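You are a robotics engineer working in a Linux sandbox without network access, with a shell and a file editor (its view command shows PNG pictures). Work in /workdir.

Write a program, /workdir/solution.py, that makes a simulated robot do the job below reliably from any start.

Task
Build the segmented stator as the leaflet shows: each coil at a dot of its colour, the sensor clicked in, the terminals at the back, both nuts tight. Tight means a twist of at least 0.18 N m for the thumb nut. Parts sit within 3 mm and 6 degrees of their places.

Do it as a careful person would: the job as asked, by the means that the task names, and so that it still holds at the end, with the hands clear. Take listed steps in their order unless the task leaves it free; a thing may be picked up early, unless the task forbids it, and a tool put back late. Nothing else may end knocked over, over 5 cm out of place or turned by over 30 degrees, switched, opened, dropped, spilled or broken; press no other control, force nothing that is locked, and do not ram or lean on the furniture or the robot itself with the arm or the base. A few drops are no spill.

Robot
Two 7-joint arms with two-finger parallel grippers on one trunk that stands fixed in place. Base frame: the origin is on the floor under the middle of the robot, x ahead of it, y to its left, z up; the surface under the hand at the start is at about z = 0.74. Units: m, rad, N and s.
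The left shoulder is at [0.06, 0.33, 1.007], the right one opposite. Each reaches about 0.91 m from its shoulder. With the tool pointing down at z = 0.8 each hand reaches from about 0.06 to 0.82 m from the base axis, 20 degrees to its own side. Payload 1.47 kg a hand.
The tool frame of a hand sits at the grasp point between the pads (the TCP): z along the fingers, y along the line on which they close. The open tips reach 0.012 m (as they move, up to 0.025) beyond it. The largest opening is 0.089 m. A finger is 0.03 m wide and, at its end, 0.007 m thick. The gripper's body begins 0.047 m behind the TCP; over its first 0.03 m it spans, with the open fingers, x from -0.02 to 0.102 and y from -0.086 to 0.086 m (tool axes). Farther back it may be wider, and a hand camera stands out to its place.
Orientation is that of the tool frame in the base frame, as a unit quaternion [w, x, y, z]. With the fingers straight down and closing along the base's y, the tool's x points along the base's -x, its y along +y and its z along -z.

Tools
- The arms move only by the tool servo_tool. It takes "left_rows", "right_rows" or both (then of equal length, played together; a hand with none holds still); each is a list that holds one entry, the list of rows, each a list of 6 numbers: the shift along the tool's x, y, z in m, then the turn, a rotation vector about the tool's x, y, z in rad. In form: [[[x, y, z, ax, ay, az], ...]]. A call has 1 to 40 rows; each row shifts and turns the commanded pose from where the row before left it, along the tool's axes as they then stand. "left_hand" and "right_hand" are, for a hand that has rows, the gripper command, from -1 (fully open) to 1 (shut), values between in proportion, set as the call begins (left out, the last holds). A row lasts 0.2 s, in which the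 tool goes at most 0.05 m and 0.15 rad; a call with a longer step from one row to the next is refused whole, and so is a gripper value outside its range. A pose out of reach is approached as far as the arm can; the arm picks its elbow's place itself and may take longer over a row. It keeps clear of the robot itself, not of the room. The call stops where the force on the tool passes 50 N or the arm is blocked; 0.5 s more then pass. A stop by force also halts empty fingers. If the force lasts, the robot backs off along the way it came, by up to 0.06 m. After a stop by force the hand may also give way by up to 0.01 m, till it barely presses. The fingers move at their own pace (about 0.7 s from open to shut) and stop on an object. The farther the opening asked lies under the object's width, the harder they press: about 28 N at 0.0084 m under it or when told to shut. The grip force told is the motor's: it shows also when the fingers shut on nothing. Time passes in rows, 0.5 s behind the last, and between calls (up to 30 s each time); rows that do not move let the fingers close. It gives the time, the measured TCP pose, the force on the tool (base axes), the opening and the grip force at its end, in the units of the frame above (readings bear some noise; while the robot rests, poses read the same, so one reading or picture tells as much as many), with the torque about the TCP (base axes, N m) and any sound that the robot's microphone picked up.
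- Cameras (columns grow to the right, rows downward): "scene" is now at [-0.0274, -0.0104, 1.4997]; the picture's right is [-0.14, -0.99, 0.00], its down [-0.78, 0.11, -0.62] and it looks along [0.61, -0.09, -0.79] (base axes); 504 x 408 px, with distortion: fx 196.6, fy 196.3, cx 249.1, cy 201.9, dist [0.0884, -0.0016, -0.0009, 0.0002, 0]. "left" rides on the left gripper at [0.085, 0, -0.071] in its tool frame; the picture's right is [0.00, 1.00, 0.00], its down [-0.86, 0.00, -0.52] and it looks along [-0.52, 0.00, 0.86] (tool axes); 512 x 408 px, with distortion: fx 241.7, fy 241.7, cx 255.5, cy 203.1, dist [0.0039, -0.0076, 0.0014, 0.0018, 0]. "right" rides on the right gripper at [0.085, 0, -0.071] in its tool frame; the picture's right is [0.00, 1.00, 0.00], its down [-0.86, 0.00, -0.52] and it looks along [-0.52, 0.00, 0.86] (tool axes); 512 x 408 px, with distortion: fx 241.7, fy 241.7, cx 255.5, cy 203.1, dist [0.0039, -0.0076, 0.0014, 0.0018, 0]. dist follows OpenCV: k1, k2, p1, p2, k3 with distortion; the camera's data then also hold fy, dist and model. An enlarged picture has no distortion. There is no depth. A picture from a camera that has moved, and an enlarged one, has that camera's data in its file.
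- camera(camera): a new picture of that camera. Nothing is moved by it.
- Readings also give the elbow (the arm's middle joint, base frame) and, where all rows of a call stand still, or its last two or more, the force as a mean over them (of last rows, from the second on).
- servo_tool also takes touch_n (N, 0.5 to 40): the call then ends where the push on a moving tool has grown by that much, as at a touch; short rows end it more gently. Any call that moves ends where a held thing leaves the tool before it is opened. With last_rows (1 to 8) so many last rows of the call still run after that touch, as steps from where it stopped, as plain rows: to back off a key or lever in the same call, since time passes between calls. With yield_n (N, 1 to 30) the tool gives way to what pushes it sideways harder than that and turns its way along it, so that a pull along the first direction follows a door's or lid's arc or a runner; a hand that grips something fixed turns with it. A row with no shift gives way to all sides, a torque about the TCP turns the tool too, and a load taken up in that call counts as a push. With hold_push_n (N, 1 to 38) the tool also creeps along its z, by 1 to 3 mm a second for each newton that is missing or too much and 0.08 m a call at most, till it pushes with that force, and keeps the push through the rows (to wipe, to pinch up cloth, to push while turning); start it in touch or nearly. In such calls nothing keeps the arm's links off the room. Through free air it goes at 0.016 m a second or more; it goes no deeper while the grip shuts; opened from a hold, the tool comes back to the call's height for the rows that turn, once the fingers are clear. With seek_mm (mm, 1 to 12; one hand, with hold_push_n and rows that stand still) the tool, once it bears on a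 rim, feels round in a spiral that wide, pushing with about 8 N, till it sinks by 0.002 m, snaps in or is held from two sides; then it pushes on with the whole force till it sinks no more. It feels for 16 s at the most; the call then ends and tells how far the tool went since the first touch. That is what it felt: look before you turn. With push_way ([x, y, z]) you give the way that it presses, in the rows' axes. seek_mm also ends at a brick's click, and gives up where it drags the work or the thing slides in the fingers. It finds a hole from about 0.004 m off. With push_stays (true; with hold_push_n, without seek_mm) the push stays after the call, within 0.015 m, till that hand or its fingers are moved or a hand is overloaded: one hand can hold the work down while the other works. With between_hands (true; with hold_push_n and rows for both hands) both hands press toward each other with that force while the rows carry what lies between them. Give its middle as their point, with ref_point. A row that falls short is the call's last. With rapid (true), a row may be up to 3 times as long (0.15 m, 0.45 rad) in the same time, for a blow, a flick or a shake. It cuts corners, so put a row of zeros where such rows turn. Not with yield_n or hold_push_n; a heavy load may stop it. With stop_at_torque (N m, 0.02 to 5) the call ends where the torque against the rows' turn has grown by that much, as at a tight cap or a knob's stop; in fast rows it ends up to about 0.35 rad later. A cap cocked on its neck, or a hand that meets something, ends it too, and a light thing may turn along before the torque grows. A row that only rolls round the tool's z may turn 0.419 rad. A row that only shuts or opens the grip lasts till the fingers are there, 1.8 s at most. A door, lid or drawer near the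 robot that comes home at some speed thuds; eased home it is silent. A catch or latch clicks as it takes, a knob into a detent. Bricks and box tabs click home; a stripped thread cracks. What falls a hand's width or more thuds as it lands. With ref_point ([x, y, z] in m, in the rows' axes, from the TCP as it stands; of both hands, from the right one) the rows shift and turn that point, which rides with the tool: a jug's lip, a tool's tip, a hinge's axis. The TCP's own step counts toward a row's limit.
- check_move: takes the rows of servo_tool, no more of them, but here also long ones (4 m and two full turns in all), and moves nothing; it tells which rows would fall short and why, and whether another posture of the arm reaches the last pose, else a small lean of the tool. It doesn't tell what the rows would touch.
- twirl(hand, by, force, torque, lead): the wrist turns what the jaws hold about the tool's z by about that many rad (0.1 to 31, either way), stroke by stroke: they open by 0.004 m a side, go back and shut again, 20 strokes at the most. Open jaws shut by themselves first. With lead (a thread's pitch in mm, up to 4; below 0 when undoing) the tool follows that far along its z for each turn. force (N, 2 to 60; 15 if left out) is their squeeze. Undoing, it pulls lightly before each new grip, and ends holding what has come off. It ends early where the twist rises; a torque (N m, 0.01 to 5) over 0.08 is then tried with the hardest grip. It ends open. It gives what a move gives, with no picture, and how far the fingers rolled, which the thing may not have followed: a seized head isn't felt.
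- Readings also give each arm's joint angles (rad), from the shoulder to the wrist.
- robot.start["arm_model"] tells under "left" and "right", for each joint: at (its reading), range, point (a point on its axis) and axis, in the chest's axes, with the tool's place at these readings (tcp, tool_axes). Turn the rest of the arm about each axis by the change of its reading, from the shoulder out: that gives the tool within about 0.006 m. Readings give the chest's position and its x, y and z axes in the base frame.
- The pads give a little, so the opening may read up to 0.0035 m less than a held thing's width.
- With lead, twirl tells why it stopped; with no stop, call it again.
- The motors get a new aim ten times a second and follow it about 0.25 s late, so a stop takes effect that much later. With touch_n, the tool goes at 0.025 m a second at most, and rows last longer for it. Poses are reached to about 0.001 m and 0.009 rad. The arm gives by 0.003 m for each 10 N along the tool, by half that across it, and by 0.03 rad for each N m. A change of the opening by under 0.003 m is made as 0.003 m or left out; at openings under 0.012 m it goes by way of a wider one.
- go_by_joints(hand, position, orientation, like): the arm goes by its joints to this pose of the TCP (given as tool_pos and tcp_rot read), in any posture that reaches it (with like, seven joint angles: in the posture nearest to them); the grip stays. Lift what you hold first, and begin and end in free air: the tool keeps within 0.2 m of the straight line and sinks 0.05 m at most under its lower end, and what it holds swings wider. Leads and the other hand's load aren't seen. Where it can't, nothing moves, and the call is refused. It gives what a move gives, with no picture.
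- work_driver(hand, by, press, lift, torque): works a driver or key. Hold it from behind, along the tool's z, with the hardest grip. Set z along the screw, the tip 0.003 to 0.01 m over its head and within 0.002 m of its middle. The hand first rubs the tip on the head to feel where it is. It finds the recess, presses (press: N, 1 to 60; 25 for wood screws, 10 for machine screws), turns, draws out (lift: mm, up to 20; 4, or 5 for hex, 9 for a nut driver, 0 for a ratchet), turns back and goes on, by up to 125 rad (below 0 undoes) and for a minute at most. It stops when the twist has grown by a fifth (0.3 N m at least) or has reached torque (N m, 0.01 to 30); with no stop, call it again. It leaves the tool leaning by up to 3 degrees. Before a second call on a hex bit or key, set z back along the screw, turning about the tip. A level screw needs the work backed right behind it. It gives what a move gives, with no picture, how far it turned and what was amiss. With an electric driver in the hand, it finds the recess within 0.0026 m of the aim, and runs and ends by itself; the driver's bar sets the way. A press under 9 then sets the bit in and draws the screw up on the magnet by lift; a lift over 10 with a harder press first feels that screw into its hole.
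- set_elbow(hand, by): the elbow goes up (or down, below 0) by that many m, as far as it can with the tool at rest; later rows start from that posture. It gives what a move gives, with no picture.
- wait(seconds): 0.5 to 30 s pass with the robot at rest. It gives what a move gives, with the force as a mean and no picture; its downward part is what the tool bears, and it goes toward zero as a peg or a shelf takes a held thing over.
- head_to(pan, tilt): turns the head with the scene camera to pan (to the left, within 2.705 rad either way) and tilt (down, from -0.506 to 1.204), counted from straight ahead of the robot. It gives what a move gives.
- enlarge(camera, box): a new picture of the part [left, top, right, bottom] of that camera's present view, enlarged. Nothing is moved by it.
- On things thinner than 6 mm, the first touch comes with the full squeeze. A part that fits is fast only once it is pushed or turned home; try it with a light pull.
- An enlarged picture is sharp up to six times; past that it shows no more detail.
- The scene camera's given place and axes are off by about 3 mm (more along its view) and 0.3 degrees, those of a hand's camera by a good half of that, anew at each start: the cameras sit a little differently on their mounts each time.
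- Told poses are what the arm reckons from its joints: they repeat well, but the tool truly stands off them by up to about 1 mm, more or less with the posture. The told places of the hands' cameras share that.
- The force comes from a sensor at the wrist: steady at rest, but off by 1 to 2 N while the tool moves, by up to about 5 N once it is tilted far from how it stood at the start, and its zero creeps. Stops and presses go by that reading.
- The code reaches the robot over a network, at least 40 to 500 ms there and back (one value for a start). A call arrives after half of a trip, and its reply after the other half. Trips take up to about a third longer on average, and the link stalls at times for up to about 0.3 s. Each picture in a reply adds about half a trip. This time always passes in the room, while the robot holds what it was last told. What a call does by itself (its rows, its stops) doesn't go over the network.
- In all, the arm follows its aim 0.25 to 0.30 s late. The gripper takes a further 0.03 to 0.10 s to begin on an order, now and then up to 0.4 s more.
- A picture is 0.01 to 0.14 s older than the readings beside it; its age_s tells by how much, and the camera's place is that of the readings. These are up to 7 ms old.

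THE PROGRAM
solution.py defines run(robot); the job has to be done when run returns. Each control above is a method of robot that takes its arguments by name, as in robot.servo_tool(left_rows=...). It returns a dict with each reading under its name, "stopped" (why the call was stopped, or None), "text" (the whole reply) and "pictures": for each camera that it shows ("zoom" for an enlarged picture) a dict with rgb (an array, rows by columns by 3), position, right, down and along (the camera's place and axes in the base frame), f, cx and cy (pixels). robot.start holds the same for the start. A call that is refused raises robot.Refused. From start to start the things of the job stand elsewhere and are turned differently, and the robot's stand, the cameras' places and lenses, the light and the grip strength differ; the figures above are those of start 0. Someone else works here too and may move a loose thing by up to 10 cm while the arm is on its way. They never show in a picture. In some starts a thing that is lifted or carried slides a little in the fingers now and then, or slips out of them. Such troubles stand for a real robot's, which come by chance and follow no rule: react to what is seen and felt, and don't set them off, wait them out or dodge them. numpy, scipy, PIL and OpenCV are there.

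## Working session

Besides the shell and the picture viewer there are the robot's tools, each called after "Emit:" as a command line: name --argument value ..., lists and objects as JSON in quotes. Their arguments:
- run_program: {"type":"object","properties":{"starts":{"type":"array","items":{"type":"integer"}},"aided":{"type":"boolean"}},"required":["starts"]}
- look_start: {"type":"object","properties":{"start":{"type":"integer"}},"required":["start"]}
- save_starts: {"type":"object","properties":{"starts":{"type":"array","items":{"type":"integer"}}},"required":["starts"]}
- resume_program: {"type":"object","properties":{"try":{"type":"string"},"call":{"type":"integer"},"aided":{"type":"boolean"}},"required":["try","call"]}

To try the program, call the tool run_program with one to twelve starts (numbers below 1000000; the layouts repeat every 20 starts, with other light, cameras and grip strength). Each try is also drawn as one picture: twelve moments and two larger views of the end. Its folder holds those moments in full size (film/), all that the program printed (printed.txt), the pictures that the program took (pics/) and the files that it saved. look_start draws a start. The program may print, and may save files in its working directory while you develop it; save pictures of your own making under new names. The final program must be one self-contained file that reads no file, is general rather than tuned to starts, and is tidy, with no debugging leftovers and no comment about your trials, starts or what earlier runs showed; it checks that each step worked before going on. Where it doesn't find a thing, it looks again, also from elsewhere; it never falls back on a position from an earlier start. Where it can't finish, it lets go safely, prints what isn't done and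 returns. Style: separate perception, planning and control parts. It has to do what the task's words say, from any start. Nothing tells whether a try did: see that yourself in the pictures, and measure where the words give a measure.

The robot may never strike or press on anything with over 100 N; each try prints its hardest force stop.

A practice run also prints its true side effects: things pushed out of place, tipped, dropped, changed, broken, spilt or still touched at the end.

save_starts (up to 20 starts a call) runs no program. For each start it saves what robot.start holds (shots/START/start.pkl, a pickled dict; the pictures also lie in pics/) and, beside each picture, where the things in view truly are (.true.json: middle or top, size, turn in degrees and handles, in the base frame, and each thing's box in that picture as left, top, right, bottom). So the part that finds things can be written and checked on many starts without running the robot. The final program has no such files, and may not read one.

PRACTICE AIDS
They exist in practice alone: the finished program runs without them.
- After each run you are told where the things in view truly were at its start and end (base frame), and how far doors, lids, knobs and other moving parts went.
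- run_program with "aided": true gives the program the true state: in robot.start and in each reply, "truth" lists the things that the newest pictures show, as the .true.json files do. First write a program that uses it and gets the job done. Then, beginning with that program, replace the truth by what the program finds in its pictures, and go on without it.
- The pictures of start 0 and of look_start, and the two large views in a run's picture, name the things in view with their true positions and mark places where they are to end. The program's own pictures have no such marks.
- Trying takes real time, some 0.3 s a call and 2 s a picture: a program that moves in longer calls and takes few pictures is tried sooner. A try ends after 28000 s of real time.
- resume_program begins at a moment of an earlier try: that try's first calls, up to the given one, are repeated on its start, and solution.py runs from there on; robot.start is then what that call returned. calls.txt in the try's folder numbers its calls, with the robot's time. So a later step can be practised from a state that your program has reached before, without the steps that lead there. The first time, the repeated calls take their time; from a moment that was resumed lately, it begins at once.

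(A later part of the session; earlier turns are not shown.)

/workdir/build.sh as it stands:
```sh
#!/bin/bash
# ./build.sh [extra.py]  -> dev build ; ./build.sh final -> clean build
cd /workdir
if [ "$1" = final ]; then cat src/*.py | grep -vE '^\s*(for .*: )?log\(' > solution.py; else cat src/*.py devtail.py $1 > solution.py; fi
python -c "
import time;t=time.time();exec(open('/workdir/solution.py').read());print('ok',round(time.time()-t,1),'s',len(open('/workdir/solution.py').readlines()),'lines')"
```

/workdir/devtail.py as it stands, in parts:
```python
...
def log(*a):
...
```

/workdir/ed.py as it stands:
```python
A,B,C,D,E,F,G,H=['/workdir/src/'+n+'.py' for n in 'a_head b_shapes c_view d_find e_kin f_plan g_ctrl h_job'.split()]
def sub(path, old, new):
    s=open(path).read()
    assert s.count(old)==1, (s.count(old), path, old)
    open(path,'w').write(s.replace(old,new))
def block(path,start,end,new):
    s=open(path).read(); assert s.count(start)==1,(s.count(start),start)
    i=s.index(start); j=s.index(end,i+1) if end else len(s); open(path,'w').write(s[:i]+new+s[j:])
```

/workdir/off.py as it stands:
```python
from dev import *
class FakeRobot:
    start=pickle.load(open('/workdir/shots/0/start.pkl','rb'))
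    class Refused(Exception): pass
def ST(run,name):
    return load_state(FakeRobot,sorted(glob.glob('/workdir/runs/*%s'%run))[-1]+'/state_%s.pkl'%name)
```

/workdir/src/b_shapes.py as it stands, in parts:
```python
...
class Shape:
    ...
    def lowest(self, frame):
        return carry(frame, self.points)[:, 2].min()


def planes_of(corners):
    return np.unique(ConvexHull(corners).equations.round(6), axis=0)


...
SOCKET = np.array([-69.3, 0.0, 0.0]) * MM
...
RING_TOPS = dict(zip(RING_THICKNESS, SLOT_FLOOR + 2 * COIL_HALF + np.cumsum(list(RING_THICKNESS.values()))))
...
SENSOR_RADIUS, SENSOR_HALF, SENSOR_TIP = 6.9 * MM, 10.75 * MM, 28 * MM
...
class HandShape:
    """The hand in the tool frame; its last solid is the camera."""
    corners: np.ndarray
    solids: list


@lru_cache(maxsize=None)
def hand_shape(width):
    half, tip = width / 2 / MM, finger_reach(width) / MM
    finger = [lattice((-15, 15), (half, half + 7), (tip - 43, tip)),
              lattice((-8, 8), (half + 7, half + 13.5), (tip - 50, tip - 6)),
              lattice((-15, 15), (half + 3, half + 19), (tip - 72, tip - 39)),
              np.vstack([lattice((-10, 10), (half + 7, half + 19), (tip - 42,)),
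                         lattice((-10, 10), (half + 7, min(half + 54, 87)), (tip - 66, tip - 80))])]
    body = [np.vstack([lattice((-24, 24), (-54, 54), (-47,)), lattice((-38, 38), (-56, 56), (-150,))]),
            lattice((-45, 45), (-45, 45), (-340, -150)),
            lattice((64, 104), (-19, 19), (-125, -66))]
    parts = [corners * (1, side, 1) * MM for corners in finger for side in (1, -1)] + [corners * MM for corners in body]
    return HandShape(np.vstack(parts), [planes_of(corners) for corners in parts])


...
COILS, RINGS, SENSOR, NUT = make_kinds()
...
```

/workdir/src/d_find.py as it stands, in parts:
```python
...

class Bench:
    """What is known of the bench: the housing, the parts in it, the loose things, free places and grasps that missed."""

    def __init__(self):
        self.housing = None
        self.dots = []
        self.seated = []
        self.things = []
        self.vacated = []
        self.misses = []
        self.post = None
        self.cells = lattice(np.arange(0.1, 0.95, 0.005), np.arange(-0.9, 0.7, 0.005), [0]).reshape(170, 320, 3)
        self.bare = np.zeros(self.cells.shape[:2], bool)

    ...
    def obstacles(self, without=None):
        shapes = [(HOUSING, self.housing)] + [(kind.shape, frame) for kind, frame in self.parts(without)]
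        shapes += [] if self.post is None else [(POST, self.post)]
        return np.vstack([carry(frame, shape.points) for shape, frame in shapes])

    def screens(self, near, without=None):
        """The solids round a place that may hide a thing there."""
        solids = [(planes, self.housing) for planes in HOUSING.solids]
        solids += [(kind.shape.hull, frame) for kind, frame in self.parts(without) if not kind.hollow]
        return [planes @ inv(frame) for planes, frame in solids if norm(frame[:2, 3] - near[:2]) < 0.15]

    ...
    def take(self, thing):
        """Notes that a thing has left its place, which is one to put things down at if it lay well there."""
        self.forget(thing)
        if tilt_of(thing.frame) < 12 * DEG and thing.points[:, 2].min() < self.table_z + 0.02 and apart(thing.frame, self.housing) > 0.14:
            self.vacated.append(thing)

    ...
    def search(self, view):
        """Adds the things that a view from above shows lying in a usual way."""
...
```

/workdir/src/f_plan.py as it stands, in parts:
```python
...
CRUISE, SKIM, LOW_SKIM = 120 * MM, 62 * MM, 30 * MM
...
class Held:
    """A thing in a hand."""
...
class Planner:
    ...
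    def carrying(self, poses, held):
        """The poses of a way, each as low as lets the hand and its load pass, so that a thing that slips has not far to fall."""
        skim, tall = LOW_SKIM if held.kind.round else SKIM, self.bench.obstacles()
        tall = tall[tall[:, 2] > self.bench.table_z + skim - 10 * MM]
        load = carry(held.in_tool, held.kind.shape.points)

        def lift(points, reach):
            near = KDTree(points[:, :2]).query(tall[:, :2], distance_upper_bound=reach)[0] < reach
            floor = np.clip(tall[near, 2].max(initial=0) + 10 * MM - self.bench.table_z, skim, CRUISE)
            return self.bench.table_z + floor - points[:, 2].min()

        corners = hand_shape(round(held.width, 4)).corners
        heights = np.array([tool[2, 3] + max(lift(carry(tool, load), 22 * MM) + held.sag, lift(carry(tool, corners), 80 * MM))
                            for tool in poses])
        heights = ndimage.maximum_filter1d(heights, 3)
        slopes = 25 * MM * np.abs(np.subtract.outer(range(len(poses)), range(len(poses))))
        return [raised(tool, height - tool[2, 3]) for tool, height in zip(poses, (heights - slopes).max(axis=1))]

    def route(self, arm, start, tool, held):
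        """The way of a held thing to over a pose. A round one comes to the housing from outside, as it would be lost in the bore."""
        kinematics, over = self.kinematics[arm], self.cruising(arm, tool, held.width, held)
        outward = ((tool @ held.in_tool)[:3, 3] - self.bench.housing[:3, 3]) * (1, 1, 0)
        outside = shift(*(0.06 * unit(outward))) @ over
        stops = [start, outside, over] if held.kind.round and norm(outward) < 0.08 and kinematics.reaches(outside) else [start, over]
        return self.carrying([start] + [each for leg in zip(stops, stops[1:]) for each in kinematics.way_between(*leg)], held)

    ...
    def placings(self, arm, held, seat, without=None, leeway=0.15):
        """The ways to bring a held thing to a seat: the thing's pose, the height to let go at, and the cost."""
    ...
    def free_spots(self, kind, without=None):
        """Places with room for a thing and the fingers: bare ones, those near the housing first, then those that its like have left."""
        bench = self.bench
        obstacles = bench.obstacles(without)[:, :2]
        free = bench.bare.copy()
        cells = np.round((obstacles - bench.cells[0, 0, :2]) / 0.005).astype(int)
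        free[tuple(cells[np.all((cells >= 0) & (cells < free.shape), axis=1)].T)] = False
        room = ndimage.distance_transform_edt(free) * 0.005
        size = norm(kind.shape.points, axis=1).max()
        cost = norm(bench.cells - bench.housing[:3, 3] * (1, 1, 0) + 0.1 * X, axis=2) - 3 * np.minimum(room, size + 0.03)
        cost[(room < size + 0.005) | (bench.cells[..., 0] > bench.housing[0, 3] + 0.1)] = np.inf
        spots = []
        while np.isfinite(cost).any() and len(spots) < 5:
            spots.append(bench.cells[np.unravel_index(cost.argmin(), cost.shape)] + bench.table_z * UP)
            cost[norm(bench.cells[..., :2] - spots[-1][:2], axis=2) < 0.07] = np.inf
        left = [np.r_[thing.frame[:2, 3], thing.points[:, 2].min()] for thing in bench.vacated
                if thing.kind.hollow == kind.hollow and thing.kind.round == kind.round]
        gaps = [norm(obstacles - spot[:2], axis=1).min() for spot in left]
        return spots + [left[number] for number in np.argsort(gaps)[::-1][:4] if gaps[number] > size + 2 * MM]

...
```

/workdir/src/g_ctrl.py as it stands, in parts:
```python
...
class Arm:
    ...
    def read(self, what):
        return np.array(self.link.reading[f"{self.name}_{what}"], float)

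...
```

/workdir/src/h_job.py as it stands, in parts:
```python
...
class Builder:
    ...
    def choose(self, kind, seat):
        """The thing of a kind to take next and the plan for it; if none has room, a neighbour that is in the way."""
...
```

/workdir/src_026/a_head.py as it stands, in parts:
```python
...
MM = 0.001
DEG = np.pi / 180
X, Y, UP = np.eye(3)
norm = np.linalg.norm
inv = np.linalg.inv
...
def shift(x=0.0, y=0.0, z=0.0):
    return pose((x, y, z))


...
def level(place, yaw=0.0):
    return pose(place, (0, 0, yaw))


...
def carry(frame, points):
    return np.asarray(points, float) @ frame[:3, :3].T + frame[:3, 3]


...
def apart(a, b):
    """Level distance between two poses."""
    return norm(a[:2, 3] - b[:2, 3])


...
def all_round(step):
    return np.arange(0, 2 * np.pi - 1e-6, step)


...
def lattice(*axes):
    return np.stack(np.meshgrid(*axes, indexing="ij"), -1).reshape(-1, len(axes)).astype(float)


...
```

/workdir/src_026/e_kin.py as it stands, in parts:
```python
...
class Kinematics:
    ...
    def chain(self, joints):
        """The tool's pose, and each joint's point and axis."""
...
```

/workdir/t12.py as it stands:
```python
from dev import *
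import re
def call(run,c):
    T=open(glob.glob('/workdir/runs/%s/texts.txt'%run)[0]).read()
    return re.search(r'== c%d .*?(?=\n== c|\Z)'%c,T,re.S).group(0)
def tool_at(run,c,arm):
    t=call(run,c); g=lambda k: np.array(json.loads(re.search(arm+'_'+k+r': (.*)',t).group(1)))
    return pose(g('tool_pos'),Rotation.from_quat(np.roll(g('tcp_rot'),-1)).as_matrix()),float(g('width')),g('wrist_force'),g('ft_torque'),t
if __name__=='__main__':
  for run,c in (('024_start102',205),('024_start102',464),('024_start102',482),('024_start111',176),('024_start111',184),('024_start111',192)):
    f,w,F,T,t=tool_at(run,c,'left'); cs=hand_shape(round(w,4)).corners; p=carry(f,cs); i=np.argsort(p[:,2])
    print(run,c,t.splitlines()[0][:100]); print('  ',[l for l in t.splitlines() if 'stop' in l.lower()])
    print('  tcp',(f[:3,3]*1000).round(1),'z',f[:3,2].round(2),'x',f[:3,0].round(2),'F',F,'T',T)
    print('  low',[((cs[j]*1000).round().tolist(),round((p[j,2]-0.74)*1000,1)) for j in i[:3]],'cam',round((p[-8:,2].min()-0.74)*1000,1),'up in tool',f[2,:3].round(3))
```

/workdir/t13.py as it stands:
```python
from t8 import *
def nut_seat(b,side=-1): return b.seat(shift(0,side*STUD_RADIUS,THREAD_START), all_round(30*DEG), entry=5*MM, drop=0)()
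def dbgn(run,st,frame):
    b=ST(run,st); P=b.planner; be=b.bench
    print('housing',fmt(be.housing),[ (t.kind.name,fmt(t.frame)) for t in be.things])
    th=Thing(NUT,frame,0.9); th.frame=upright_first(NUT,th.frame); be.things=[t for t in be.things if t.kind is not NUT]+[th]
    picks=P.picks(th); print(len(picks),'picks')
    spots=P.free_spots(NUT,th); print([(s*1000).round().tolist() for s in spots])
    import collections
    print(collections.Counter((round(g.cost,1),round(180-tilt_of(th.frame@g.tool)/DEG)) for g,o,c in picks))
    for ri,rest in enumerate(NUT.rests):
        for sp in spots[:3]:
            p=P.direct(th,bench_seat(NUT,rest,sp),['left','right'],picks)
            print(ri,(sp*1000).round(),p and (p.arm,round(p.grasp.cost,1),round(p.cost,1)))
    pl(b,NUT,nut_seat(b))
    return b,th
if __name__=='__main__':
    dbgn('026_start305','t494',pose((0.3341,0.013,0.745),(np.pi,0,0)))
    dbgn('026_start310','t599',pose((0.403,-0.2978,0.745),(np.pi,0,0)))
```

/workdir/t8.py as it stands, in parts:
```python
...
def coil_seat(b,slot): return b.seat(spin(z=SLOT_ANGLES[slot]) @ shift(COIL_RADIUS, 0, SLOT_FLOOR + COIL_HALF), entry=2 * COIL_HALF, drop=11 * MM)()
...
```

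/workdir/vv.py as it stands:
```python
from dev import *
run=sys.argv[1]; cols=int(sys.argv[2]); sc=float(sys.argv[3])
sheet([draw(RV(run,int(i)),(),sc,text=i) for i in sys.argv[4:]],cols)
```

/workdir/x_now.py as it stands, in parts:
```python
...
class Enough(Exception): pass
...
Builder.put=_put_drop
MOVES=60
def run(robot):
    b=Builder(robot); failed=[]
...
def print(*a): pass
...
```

```bash
cd /workdir && python - <<'EOF'
from ed import *
sub(B,'''    corners: np.ndarray
    solids: list

''','''    corners: np.ndarray
    points: np.ndarray
    solids: list

''')
sub(B,'''    return HandShape(np.vstack(parts), [planes_of(corners) for corners in parts])''',
'''    points = np.vstack([np.linspace(corners[:, None], corners, 5).reshape(-1, 3) for corners in parts])
    return HandShape(np.vstack(parts), points, [planes_of(corners) for corners in parts])''')
block(F,'        skim, tall = LOW_SKIM','        heights = ndimage.maximum_filter1d','''        bench = self.bench
        floors = np.clip(ndimage.maximum_filter(bench.heights(), 11) + 10 * MM, LOW_SKIM if held.kind.round else SKIM, CRUISE)
        parts = ((hand_shape(round(held.width, 4)).points, 0.0), (carry(held.in_tool, held.kind.shape.points), held.sag))

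        def lift(points):
            return bench.table_z + (floors[bench.cells_of(points)] - points[:, 2]).max()

        heights = [tool[2, 3] + max(lift(carry(tool, points)) + sag for points, sag in parts) for tool in poses]
''')
block(F,'''        obstacles = bench.obstacles(without)[:, :2]
        free = bench.bare.copy()''','''        size = norm(kind.shape.points''','''        obstacles = bench.obstacles(without)[:, :2]
        room = ndimage.distance_transform_edt(bench.bare & (bench.heights(without) == 0)) * CELL
''')
sub(D,'''    def screens(self, near, without=None):''','''    def cells_of(self, points):
        """The index of the cells under some points."""
        cells = np.round((points[:, :2] - self.cells[0, 0, :2]) / CELL).astype(int)
        return tuple(np.clip(cells, 0, np.array(self.bare.shape) - 1).T)

    def heights(self, without=None):
        """For each cell, the height of what is known to stand on it."""
        points, heights = self.obstacles(without), np.zeros(self.bare.shape)
        np.maximum.at(heights, self.cells_of(points), np.maximum(points[:, 2] - self.table_z, MM))
        return heights

    def screens(self, near, without=None):''')
sub(D,'''        self.cells = lattice(np.arange(0.1, 0.95, 0.005), np.arange(-0.9, 0.7, 0.005), [0]).reshape(170, 320, 3)''',
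'''        self.cells = lattice(0.1 + CELL * np.arange(170), -0.9 + CELL * np.arange(320), [0]).reshape(170, 320, 3)''')
sub(D,'''class Bench:
''','''CELL = 5 * MM


class Bench:
''')
EOF
grep -E "c(15[0-9][0-9]|16[0-2][0-9]) " runs/028_start109/log.txt | cut -c1-150 | head -40; python vv.py 028_start109 4 0.8 588 589 590 591 592 593 594 595
```

```text
[3323 c1500 v585] held 0.94 [0.27, 0.05, -0.25] [0.44, -0.55, -0.07] 25.10 [0.78, 0.1, -0.08, 2.47, 0.03, 0.56, -2.47]
[3326 c1502 v585] put [0.0, 0.0] height 0.00 left 1.21 [0.4, -0.1, -1.7] [-1.44, 0.11]
[3328 c1503 v585] STATE sensor
[3346 c1511 v587] seen sensor <[279.6, -70.4, 746.1] y-101.6 t91.2> 0.8710 [-0.04, 0.4, -1.18]
[3346 c1511 v587] post <[315.1, -110.9, 763.7] y0.0 t0.0>
[3357 c1515 v587] grip sensor left 1.00 1.42 left 2.05 width 14.10 [1.1, 0.0, 6.5] [0.96, 0.26, -0.09, 2.48, 1.84, 0.64, -2.6]
[3360 c1517 v587] DROP sensor 0 28 <[276.3, -69.4, 808.3] y-98.5 t91.1>
[3363 c1519 v587] TROUBLE the sensor has left the fingers
[3377 c1529 v591] check red coil <[325.6, 61.2, 768.7] y10.0 t0.3> [0.77, 0.75, 0.75, 0.69]
[3377 c1529 v591] check yellow coil <[382.8, 62.4, 768.5] y5.2 t0.1> [0.77, 0.76]
[3377 c1529 v591] check thumb nut <[375.0, -65.0, 750.2] y0.0 t0.0> [1.0, 1.0, 0.68, 1.0]
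[3395 c1537 v595] check black ring <[386.9, -318.3, 757.0] y175.5 t0.8> []
[3411 c1545 v599] check red coil <[324.5, 119.7, 768.6] y5.7 t0.4> [0.7, 0.75, 0.78, 0.72]
[3411 c1545 v599] check red coil <[325.6, 61.2, 768.7] y10.0 t0.3> [0.79, 0.83, 0.78, 0.71]
[3411 c1545 v599] check yellow coil <[379.6, 121.0, 768.1] y4.4 t0.9> [0.53, 0.68, 0.68, 0.87]
[3411 c1545 v599] check red coil <[324.1, 178.3, 769.1] y3.0 t0.5> [0.8, 0.77, 0.62, 0.8]
[3411 c1545 v599] check yellow coil <[380.2, 179.3, 768.5] y2.5 t0.3> [0.68, 0.93]
[3411 c1545 v599] check yellow coil <[382.8, 62.4, 768.5] y5.2 t0.1> [0.45, 0.69, 0.65, 0.71]
[3411 c1545 v599] check blue coil <[439.3, 63.9, 768.7] y3.3 t1.0> [0.8, 0.77]
[3411 c1545 v599] check blue coil <[438.0, 122.3, 768.7] y1.2 t0.9> [0.82, 0.71]
[3411 c1545 v599] check thumb nut <[375.0, -65.0, 750.2] y0.0 t0.0> [0.99, 1.0, 0.99]
[3442 c1561 v607] check red coil <[325.6, 61.2, 768.7] y10.0 t0.3> [0.7514, 0.823, 0.8166]
[3442 c1561 v607] check yellow coil <[382.8, 62.4, 768.5] y5.2 t0.1> [0.67, 0.65, 0.83, 0.99]
[3442 c1561 v607] check blue coil <[439.3, 63.9, 768.7] y3.3 t1.0> [0.88, 0.77, 0.69]
[3442 c1561 v607] check thumb nut <[375.0, -65.0, 750.2] y0.0 t0.0> [1.0, 0.99, 1.0, 0.95]
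[3460 c1570 v611] check blue ring <[583.7, -574.5, 753.9] y-150.1 t7.7> [0.92, 1.0, 0.92, 0.89]
[3477 c1578 v615] check red ring <[341.9, -541.3, 755.9] y-178.7 t8.5> [0.95, 0.91, 0.92, 0.91]
[3491 c1586 v619] check yellow ring <[604.1, -387.6, 752.7] y-179.7 t9.1> [0.82, 1.0, 0.92, 0.86]
[3491 c1586 v619] check black ring <[386.9, -318.3, 757.0] y175.5 t0.8> [0.52, 0.83]
[3507 c1594 v623] check black ring <[386.9, -318.3, 757.0] y175.5 t0.8> [0.81, 0.82, 0.88, 0.88]
[3522 c1602 v627] check thumb nut <[375.0, -65.0, 750.2] y0.0 t0.0> [0.9699, 0.8284, 0.9254]
[3538 c1610 v631] check thumb nut <[375.0, -65.0, 750.2] y0.0 t0.0> [1.0, 0.65, 0.98, 1.0]
[3555 c1618 v635] check grey ring <[565.0, 134.2, 758.9] y166.8 t0.3> [0.73, 0.87, 0.92, 0.86]
[3555 c1618 v635] check yellow coil <[377.9, 236.9, 768.8] y-2.4 t0.5> [0.7518, 0.8606, 0.7555]
[3555 c1618 v635] check yellow coil <[380.2, 179.3, 768.5] y2.5 t0.3> [0.8989, 0.7172, 0.8032]
[3555 c1618 v635] check blue coil <[435.3, 238.1, 768.7] y-3.3 t1.1> [0.71, 0.8, 0.86, 0.71]
[3555 c1618 v635] check blue coil <[439.3, 63.9, 768.7] y3.3 t1.0> [0.6987, 0.6333, 0.8233]
[3555 c1618 v635] check blue coil <[436.9, 179.9, 768.5] y-0.9 t1.6> [0.7, 0.6, 0.87, 0.76]
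[3555 c1618 v635] check blue coil <[438.0, 122.3, 768.7] y1.2 t0.9> [0.72, 0.71, 0.71, 0.67]
[3565 c1620 v635] late [7.32, -0.99, -0.36]
```

View /workdir/my/a.png

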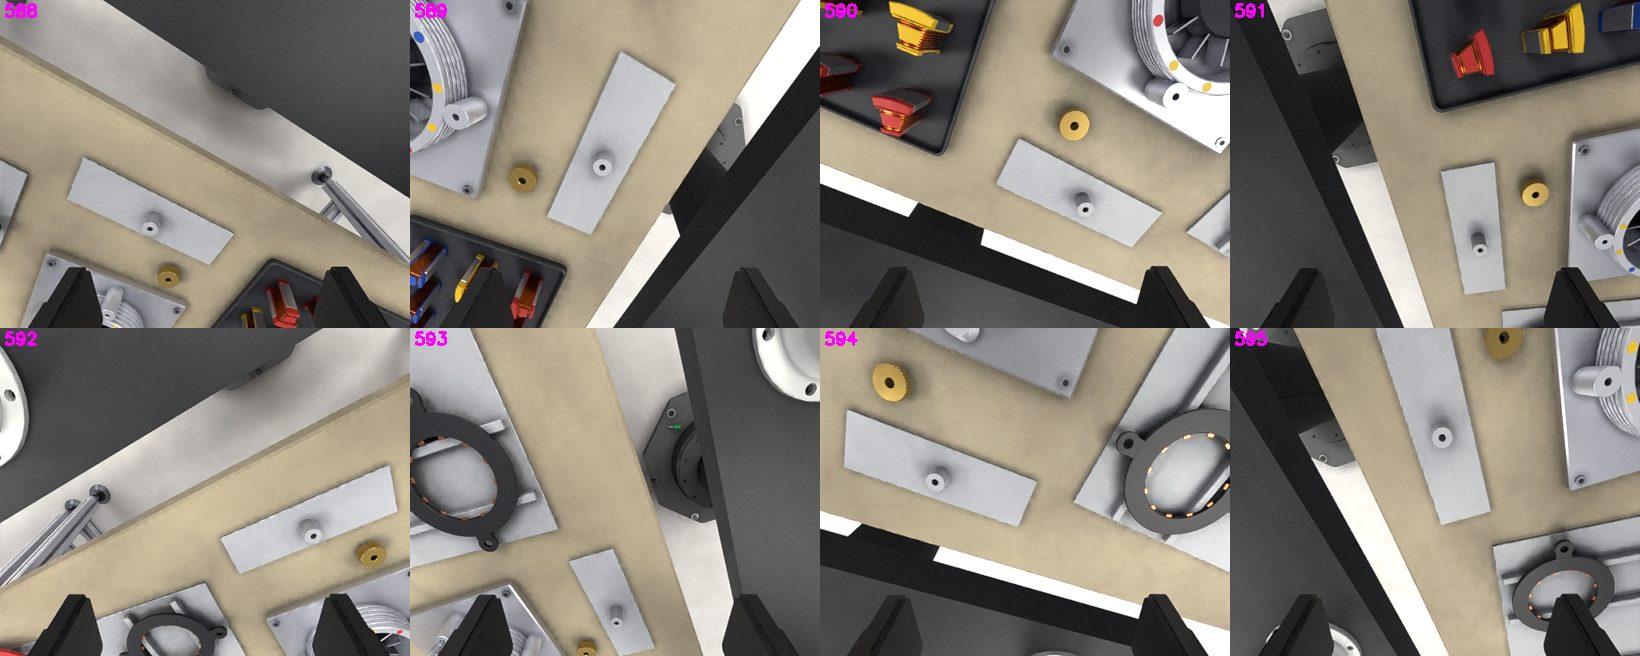

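```bash
cd /workdir && cat > t17.py <<'EOF'
from t12 import *
from off import *
for run,c in (('028_start109',317),('028_start109',332),('028_start109',343),('028_start109',354),('028_start102',131),('028_start102',143)):
    t=call(run,c); arm='left' if 'left_rows' in t.splitlines()[0] else 'right'
    f,w,F,T,t=tool_at(run,c,arm); f0,_,F0,T0,_=tool_at(run,c-1,arm); cs=hand_shape(round(w,4)).corners; p=carry(f,cs); i=np.argsort(p[:,2])
    b=ST(run,'t%d'%c); j=np.array(json.loads(re.search(arm+r'_joint angles: (.*)',t).group(1)))
    _,pts,_=b.arms[arm].kinematics.chain(j)
    print(run,c,arm,'tcp',(f[:3,3]*1000).round(),'z',f[:3,2].round(2),'x',f[:3,0].round(2),'dF',(F-F0).round(1),'dT',(T-T0).round(2),'F',F,'low',round((p[i[0],2]-.74)*1000,1),'wrist',(pts[5]*1000).round(), 'J',j.round(2))
    print('    ',[l[:150] for l in t.splitlines() if 'stop' in l.lower()])
EOF
python t17.py; python vv.py 028_start109 4 0.8 103 104 109 110
```

```text
028_start109 317 left tcp [281.   4. 765.] z [ 0.87  0.35 -0.35] x [0.32 0.13 0.94] dF [-5.5 -1.   5.2] dT [ 0.1  -0.02  0.09] F [-5.1 -1.3  5.7] low 2.8 wrist [ 83. -55. 920.] J [ 1.25  0.61  0.27  2.24 -1.24  1.46  2.88]
     []
028_start109 332 right tcp [273.  18. 773.] z [ 0.92 -0.21 -0.33] x [ 0.32 -0.08  0.94] dF [-0.2 -0.8  1.6] dT [ 0.02 -0.05  0.03] F [-0.5 -0.8  1.2] low 10.9 wrist [ 66.  44. 926.] J [ 1.3   0.57  0.26  2.29 -1.35  1.43  2.88]
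     ["stopped in row 17 (right hand): the force on the tool changed by as much as was asked; the commanded pose now lies on the row's line, as far along as "]
028_start109 343 left tcp [299. -15. 788.] z [-0.03  0.93 -0.35] x [-0.01  0.35  0.94] dF [ 0.   0.2 -0.2] dT [0.04 0.01 0.  ] F [0.2 0.2 0.4] low 25.7 wrist [ 283. -220.  944.] J [ 1.18  1.06  0.01  1.21 -0.38  2.03  2.85]
     ["stopped in row 13 (left hand): the force on the tool changed by as much as was asked; the commanded pose now lies on the row's line, as far along as t"]
028_start109 354 left tcp [ 253. -189.  788.] z [-0.45 -0.82 -0.36] x [-0.17 -0.31  0.93] dF [-0.1 -0.1  0.6] dT [ 0.01 -0.01  0.  ] F [ 0.1 -0.1  0.9] low 25.5 wrist [296.  47. 884.] J [-0.28  1.46  1.18  2.27 -0.09  0.07 -1.68]
     ["stopped in row 13 (left hand): the force on the tool changed by as much as was asked; the commanded pose now lies on the row's line, as far along as t"]
028_start102 131 right tcp [ 474. -120.  778.] z [ 0.45 -0.81 -0.37] x [ 0.18 -0.32  0.93] dF [-0.3 -0.8  2.1] dT [0.24 0.11 0.09] F [-0.3  0.1  1.4] low 15.3 wrist [345.  43. 932.] J [ 0.89  0.72  0.04  1.91 -1.06  1.45  2.68]
     ["stopped in row 16 (right hand): the force on the tool changed by as much as was asked; the commanded pose now lies on the row's line, as far along as "]
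028_start102 143 right tcp [ 512. -150.  768.] z [-0.87  0.33 -0.36] x [-0.33  0.15  0.93] dF [-0.5  0.2 -0.3] dT [0.02 0.   0.01] F [-0.9  0.2  0.5] low 4.7 wrist [ 691. -261.  916.] J [ 0.04  1.37  0.21  0.72  0.38  2.12 -2.55]
     ["stopped in row 19 (right hand): the force on the tool changed by as much as was asked; the commanded pose now lies on the row's line, as far along as "]
```

View /workdir/my/a.png

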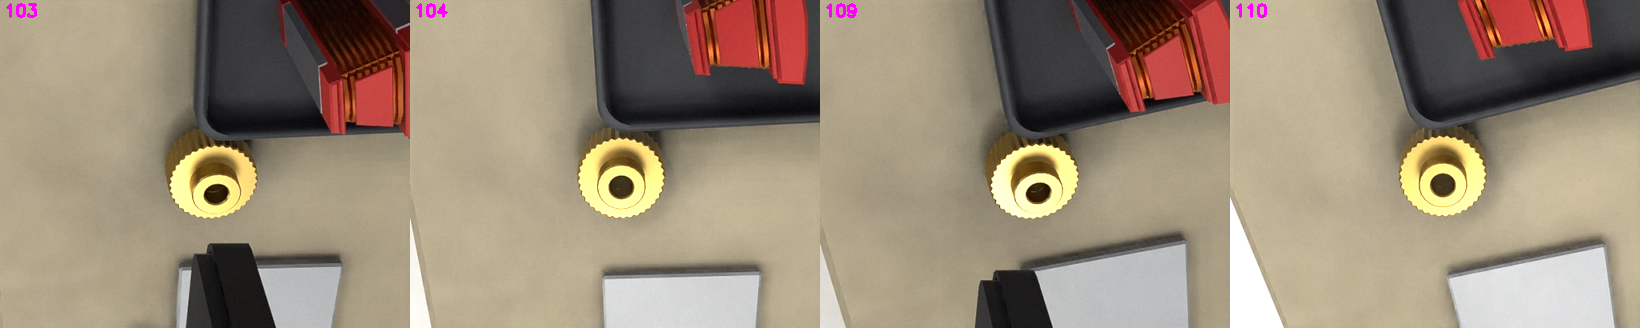

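```bash
cd /workdir && python - <<'EOF'
s=open('x_many.py').read()
s=s.replace("MOVES=60\n","""MOVES=40
_find=Builder.find
def _find_once(self,kind):
    try: _find(self,kind)
    except Trouble as t:
        if 'was found' not in str(t): raise
        log('FAILED lost',kind.name); raise Enough()
Builder.find=_find_once
""")
open('x_many.py','w').write(s)
EOF
echo "TESTS=[('left thumb nut',3),('right thumb nut',3),('sensor',3),('grey ring',2),('black ring',2),('yellow ring',2),('red ring',2)]" | cat x_many.py - > x_now.py; ./build.sh x_now.py; cat > t18.py <<'EOF'
from t13 import *
b=ST('026_start305','left_thumb_nut'); P=b.planner
for st,kind,seat in (('left_thumb_nut',NUT,lambda b:nut_seat(b,1)),('sensor',SENSOR,lambda b:b.seat(level(SOCKET + SENSOR_HALF * UP), all_round(30 * DEG), entry=17*MM, drop=6 * MM)()),('red_ring',RINGS['red'],lambda b:b.seat(shift(z=RING_TOPS['red']),entry=0.03,drop=0.003)()),('blue_coil_in_slot_9',COILS['blue'],lambda b:coil_seat(b,8))):
    b=ST('026_start305',st); P=b.planner; th,p=b.choose(kind,seat(b)); b.bench.take(th); held=Held(kind,inv(p.grasp.tool),p.grasp.width)
    fr=next(P.placings(p.arm,held,p.seat))[0]; t=time.time()
    way=P.route(p.arm,th.frame@p.grasp.tool,fr@inv(held.in_tool),held)
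    print(st,round(time.time()-t,2),[ (round(apart(w@held.in_tool,b.bench.housing)*1000),round((kind.shape.lowest(w@held.in_tool)-0.74)*1000)) for w in way])
EOF
python t18.py
```

```text
left_thumb_nut 0.01 [(235, 33), (232, 33), (228, 33), (223, 33), (219, 33), (215, 33), (211, 33), (207, 33), (202, 33), (198, 33), (195, 33), (191, 33), (187, 33), (183, 33), (180, 33), (176, 33), (173, 33), (169, 33), (166, 33), (163, 33), (160, 33), (156, 33), (154, 33), (151, 33), (148, 33), (145, 33), (143, 33), (140, 38), (138, 63), (135, 63), (133, 86), (131, 86), (129, 86), (127, 86), (126, 102), (111, 113), (81, 113), (66, 113)]
sensor 0.02 [(142, 36), (142, 36), (141, 36), (140, 36), (140, 36), (139, 36), (139, 36), (138, 36), (137, 36), (137, 36), (136, 36), (136, 36), (136, 36), (135, 36), (135, 36), (134, 36), (134, 36), (133, 36), (133, 36), (133, 36), (132, 36), (132, 36), (132, 36), (132, 36), (131, 36), (131, 36), (131, 36), (131, 36), (130, 36), (130, 36), (130, 36), (130, 36), (130, 36), (130, 36), (130, 36), (129, 36), (129, 36), (129, 36), (129, 36), (129, 36), (129, 36), (129, 36), (129, 36), (129, 39), (114, 64), (84, 80), (69, 80)]
red_ring 0.01 [(503, 75), (496, 75), (482, 75), (468, 75), (452, 75), (436, 75), (418, 75), (400, 75), (382, 75), (363, 75), (343, 75), (324, 75), (304, 75), (284, 76), (263, 76), (243, 76), (224, 76), (204, 76), (185, 88), (166, 113), (148, 115), (131, 116), (114, 118), (98, 119), (83, 120), (68, 121), (54, 122), (41, 122), (29, 122), (17, 122), (6, 123), (0, 123)]
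blue_coil_in_slot_9 0.01 [(388, 71), (375, 71), (348, 71), (321, 71), (292, 71), (263, 71), (233, 71), (203, 71), (172, 93), (140, 118), (108, 119), (76, 119), (43, 119), (11, 119), (23, 119), (40, 119)]
```

Emit:
run_program --starts '[113,115,118]' --aided true

```text
start 113: the program ran to its end; ended at 272 s after 129 calls; force stops 0; side effects: sg nut0 is still touched; picture: runs/029_start113/film.png
truly, at the start (base frame, m): red coil segment middle [0.317, 0.231, 0.77], turned -10.0 degrees; red coil segment middle [0.307, 0.174, 0.77], turned -7.0 degrees; yellow coil segment middle [0.372, 0.222, 0.77], turned -13.0 degrees; yellow coil segment middle [0.362, 0.165, 0.77], turned -10.0 degrees; blue coil segment middle [0.427, 0.213, 0.77], turned -16.0 degrees; blue coil segment middle [0.418, 0.156, 0.77], turned -13.0 degrees; red coil segment middle [0.298, 0.117, 0.77], turned -4.0 degrees; red coil segment middle [0.288, 0.06, 0.77], turned -1.0 degrees; yellow coil segment middle [0.353, 0.108, 0.77], turned -7.0 degrees; yellow coil segment middle [0.343, 0.05, 0.77], turned -4.0 degrees; blue coil segment middle [0.408, 0.098, 0.77], turned -10.0 degrees; blue coil segment middle [0.399, 0.041, 0.77], turned -7.0 degrees; black bus ring middle [0.329, -0.321, 0.756], turned -88.0 degrees; red bus ring middle [0.297, -0.52, 0.766], turned 151.0 degrees; yellow bus ring middle [0.576, -0.329, 0.765], turned 9.0 degrees; blue bus ring middle [0.565, -0.575, 0.763], turned 124.0 degrees
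truly, at the end (base frame, m): red coil segment middle [0.317, 0.231, 0.77], turned -10.0 degrees; red coil segment middle [0.307, 0.174, 0.77], turned -7.0 degrees; yellow coil segment middle [0.372, 0.222, 0.77], turned -13.0 degrees; yellow coil segment middle [0.362, 0.165, 0.77], turned -10.0 degrees; blue coil segment middle [0.427, 0.213, 0.77], turned -16.0 degrees; blue coil segment middle [0.418, 0.156, 0.77], turned -13.0 degrees; red coil segment middle [0.298, 0.117, 0.77], turned -4.0 degrees; red coil segment middle [0.288, 0.06, 0.77], turned -1.0 degrees; yellow coil segment middle [0.353, 0.108, 0.77], turned -7.0 degrees; yellow coil segment middle [0.343, 0.05, 0.77], turned -4.0 degrees; blue coil segment middle [0.408, 0.098, 0.77], turned -10.0 degrees; blue coil segment middle [0.399, 0.041, 0.77], turned -7.0 degrees; black bus ring middle [0.329, -0.321, 0.756], turned -88.0 degrees; red bus ring middle [0.297, -0.52, 0.766], turned 151.0 degrees; yellow bus ring middle [0.576, -0.329, 0.765], turned 9.0 degrees; blue bus ring middle [0.565, -0.575, 0.763], turned 124.0 degrees
failed: ['left thumb nut', 'right thumb nut', 'sensor', 'grey ring', 'black ring', 'yellow ring', 'red ring']

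start 115: the program ran to its end; ended at 2425 s after 1097 calls; force stops 0; side effects: none; picture: runs/029_start115/film.png
truly, at the start (base frame, m): red coil segment middle [0.317, 0.224, 0.77], turned -6.0 degrees; red coil segment middle [0.311, 0.167, 0.77], turned -3.0 degrees; yellow coil segment middle [0.372, 0.219, 0.77], turned -9.0 degrees; yellow coil segment middle [0.366, 0.161, 0.77], turned -6.0 degrees; blue coil segment middle [0.428, 0.213, 0.77], turned -12.0 degrees; blue coil segment middle [0.422, 0.156, 0.77], turned -9.0 degrees; red coil segment middle [0.305, 0.109, 0.77], turned 0.0 degrees; red coil segment middle [0.299, 0.051, 0.77], turned 3.0 degrees; yellow coil segment middle [0.361, 0.103, 0.77], turned -3.0 degrees; yellow coil segment middle [0.355, 0.046, 0.77], turned 0.0 degrees; blue coil segment middle [0.416, 0.098, 0.77], turned -6.0 degrees; blue coil segment middle [0.411, 0.04, 0.77], turned -3.0 degrees; black bus ring middle [0.338, -0.32, 0.756], turned -93.0 degrees; red bus ring middle [0.297, -0.545, 0.764], turned -72.0 degrees; yellow bus ring middle [0.608, -0.288, 0.762], turned -88.0 degrees; blue bus ring middle [0.495, -0.554, 0.767], turned 78.0 degrees
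truly, at the end (base frame, m): red coil segment middle [0.317, 0.224, 0.77], turned -6.0 degrees; red coil segment middle [0.311, 0.167, 0.77], turned -3.0 degrees; yellow coil segment middle [0.372, 0.219, 0.77], turned -9.0 degrees; yellow coil segment middle [0.367, 0.161, 0.77], turned -6.0 degrees; blue coil segment middle [0.428, 0.213, 0.77], turned -12.0 degrees; blue coil segment middle [0.422, 0.155, 0.77], turned -9.0 degrees; red coil segment middle [0.305, 0.109, 0.77], turned 0.0 degrees; red coil segment middle [0.489, 0.026, 0.766], turned 1.0 degrees; yellow coil segment middle [0.361, 0.103, 0.77], turned -3.0 degrees; yellow coil segment middle [0.369, -0.175, 0.766], turned 0.0 degrees; blue coil segment middle [0.416, 0.098, 0.77], turned -6.0 degrees; blue coil segment middle [0.494, 0.08, 0.766], turned 0.0 degrees; black bus ring middle [0.333, -0.33, 0.756], turned -120.0 degrees; red bus ring middle [0.29, -0.562, 0.762], turned 180.0 degrees; yellow bus ring middle [0.572, -0.296, 0.762], turned -119.0 degrees; blue bus ring middle [0.495, -0.554, 0.767], turned 78.0 degrees
failed: ['sensor']

start 118: the program ran to its end; ended at 1711 s after 851 calls; force stops 1, the hardest at 50 N; side effects: none; picture: runs/029_start118/film.png
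truly, at the start (base frame, m): red coil segment middle [0.321, 0.195, 0.77], turned 2.0 degrees; red coil segment middle [0.323, 0.137, 0.77], turned 5.0 degrees; yellow coil segment middle [0.377, 0.197, 0.77], turned -1.0 degrees; yellow coil segment middle [0.379, 0.139, 0.77], turned 2.0 degrees; blue coil segment middle [0.433, 0.198, 0.77], turned -4.0 degrees; blue coil segment middle [0.435, 0.141, 0.77], turned -1.0 degrees; red coil segment middle [0.324, 0.079, 0.77], turned 8.0 degrees; red coil segment middle [0.326, 0.021, 0.77], turned 11.0 degrees; yellow coil segment middle [0.38, 0.081, 0.77], turned 5.0 degrees; yellow coil segment middle [0.382, 0.023, 0.77], turned 8.0 degrees; blue coil segment middle [0.436, 0.083, 0.77], turned 2.0 degrees; blue coil segment middle [0.438, 0.025, 0.77], turned 5.0 degrees; black bus ring middle [0.338, -0.369, 0.756], turned -91.0 degrees; red bus ring middle [0.375, -0.621, 0.763], turned -149.0 degrees; yellow bus ring middle [0.516, -0.312, 0.768], turned -98.0 degrees; blue bus ring middle [0.598, -0.555, 0.764], turned 15.0 degrees
truly, at the end (base frame, m): red coil segment middle [0.321, 0.195, 0.77], turned 2.0 degrees; red coil segment middle [0.323, 0.137, 0.77], turned 5.0 degrees; yellow coil segment middle [0.377, 0.197, 0.77], turned -1.0 degrees; yellow coil segment middle [0.379, 0.139, 0.77], turned 2.0 degrees; blue coil segment middle [0.433, 0.199, 0.77], turned -4.0 degrees; blue coil segment middle [0.435, 0.141, 0.77], turned -1.0 degrees; red coil segment middle [0.324, 0.079, 0.77], turned 8.0 degrees; red coil segment middle [0.326, 0.021, 0.77], turned 11.0 degrees; yellow coil segment middle [0.38, 0.081, 0.77], turned 5.0 degrees; yellow coil segment middle [0.382, 0.023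, 0.77], turned 8.0 degrees; blue coil segment middle [0.436, 0.083, 0.77], turned 2.0 degrees; blue coil segment middle [0.438, 0.025, 0.77], turned 5.0 degrees; black bus ring middle [0.333, -0.369, 0.756], turned -120.0 degrees; red bus ring middle [0.376, -0.634, 0.762], turned -147.0 degrees; yellow bus ring middle [0.538, -0.347, 0.768], turned -120.0 degrees; blue bus ring middle [0.599, -0.555, 0.764], turned 15.0 degrees
failed: []
```

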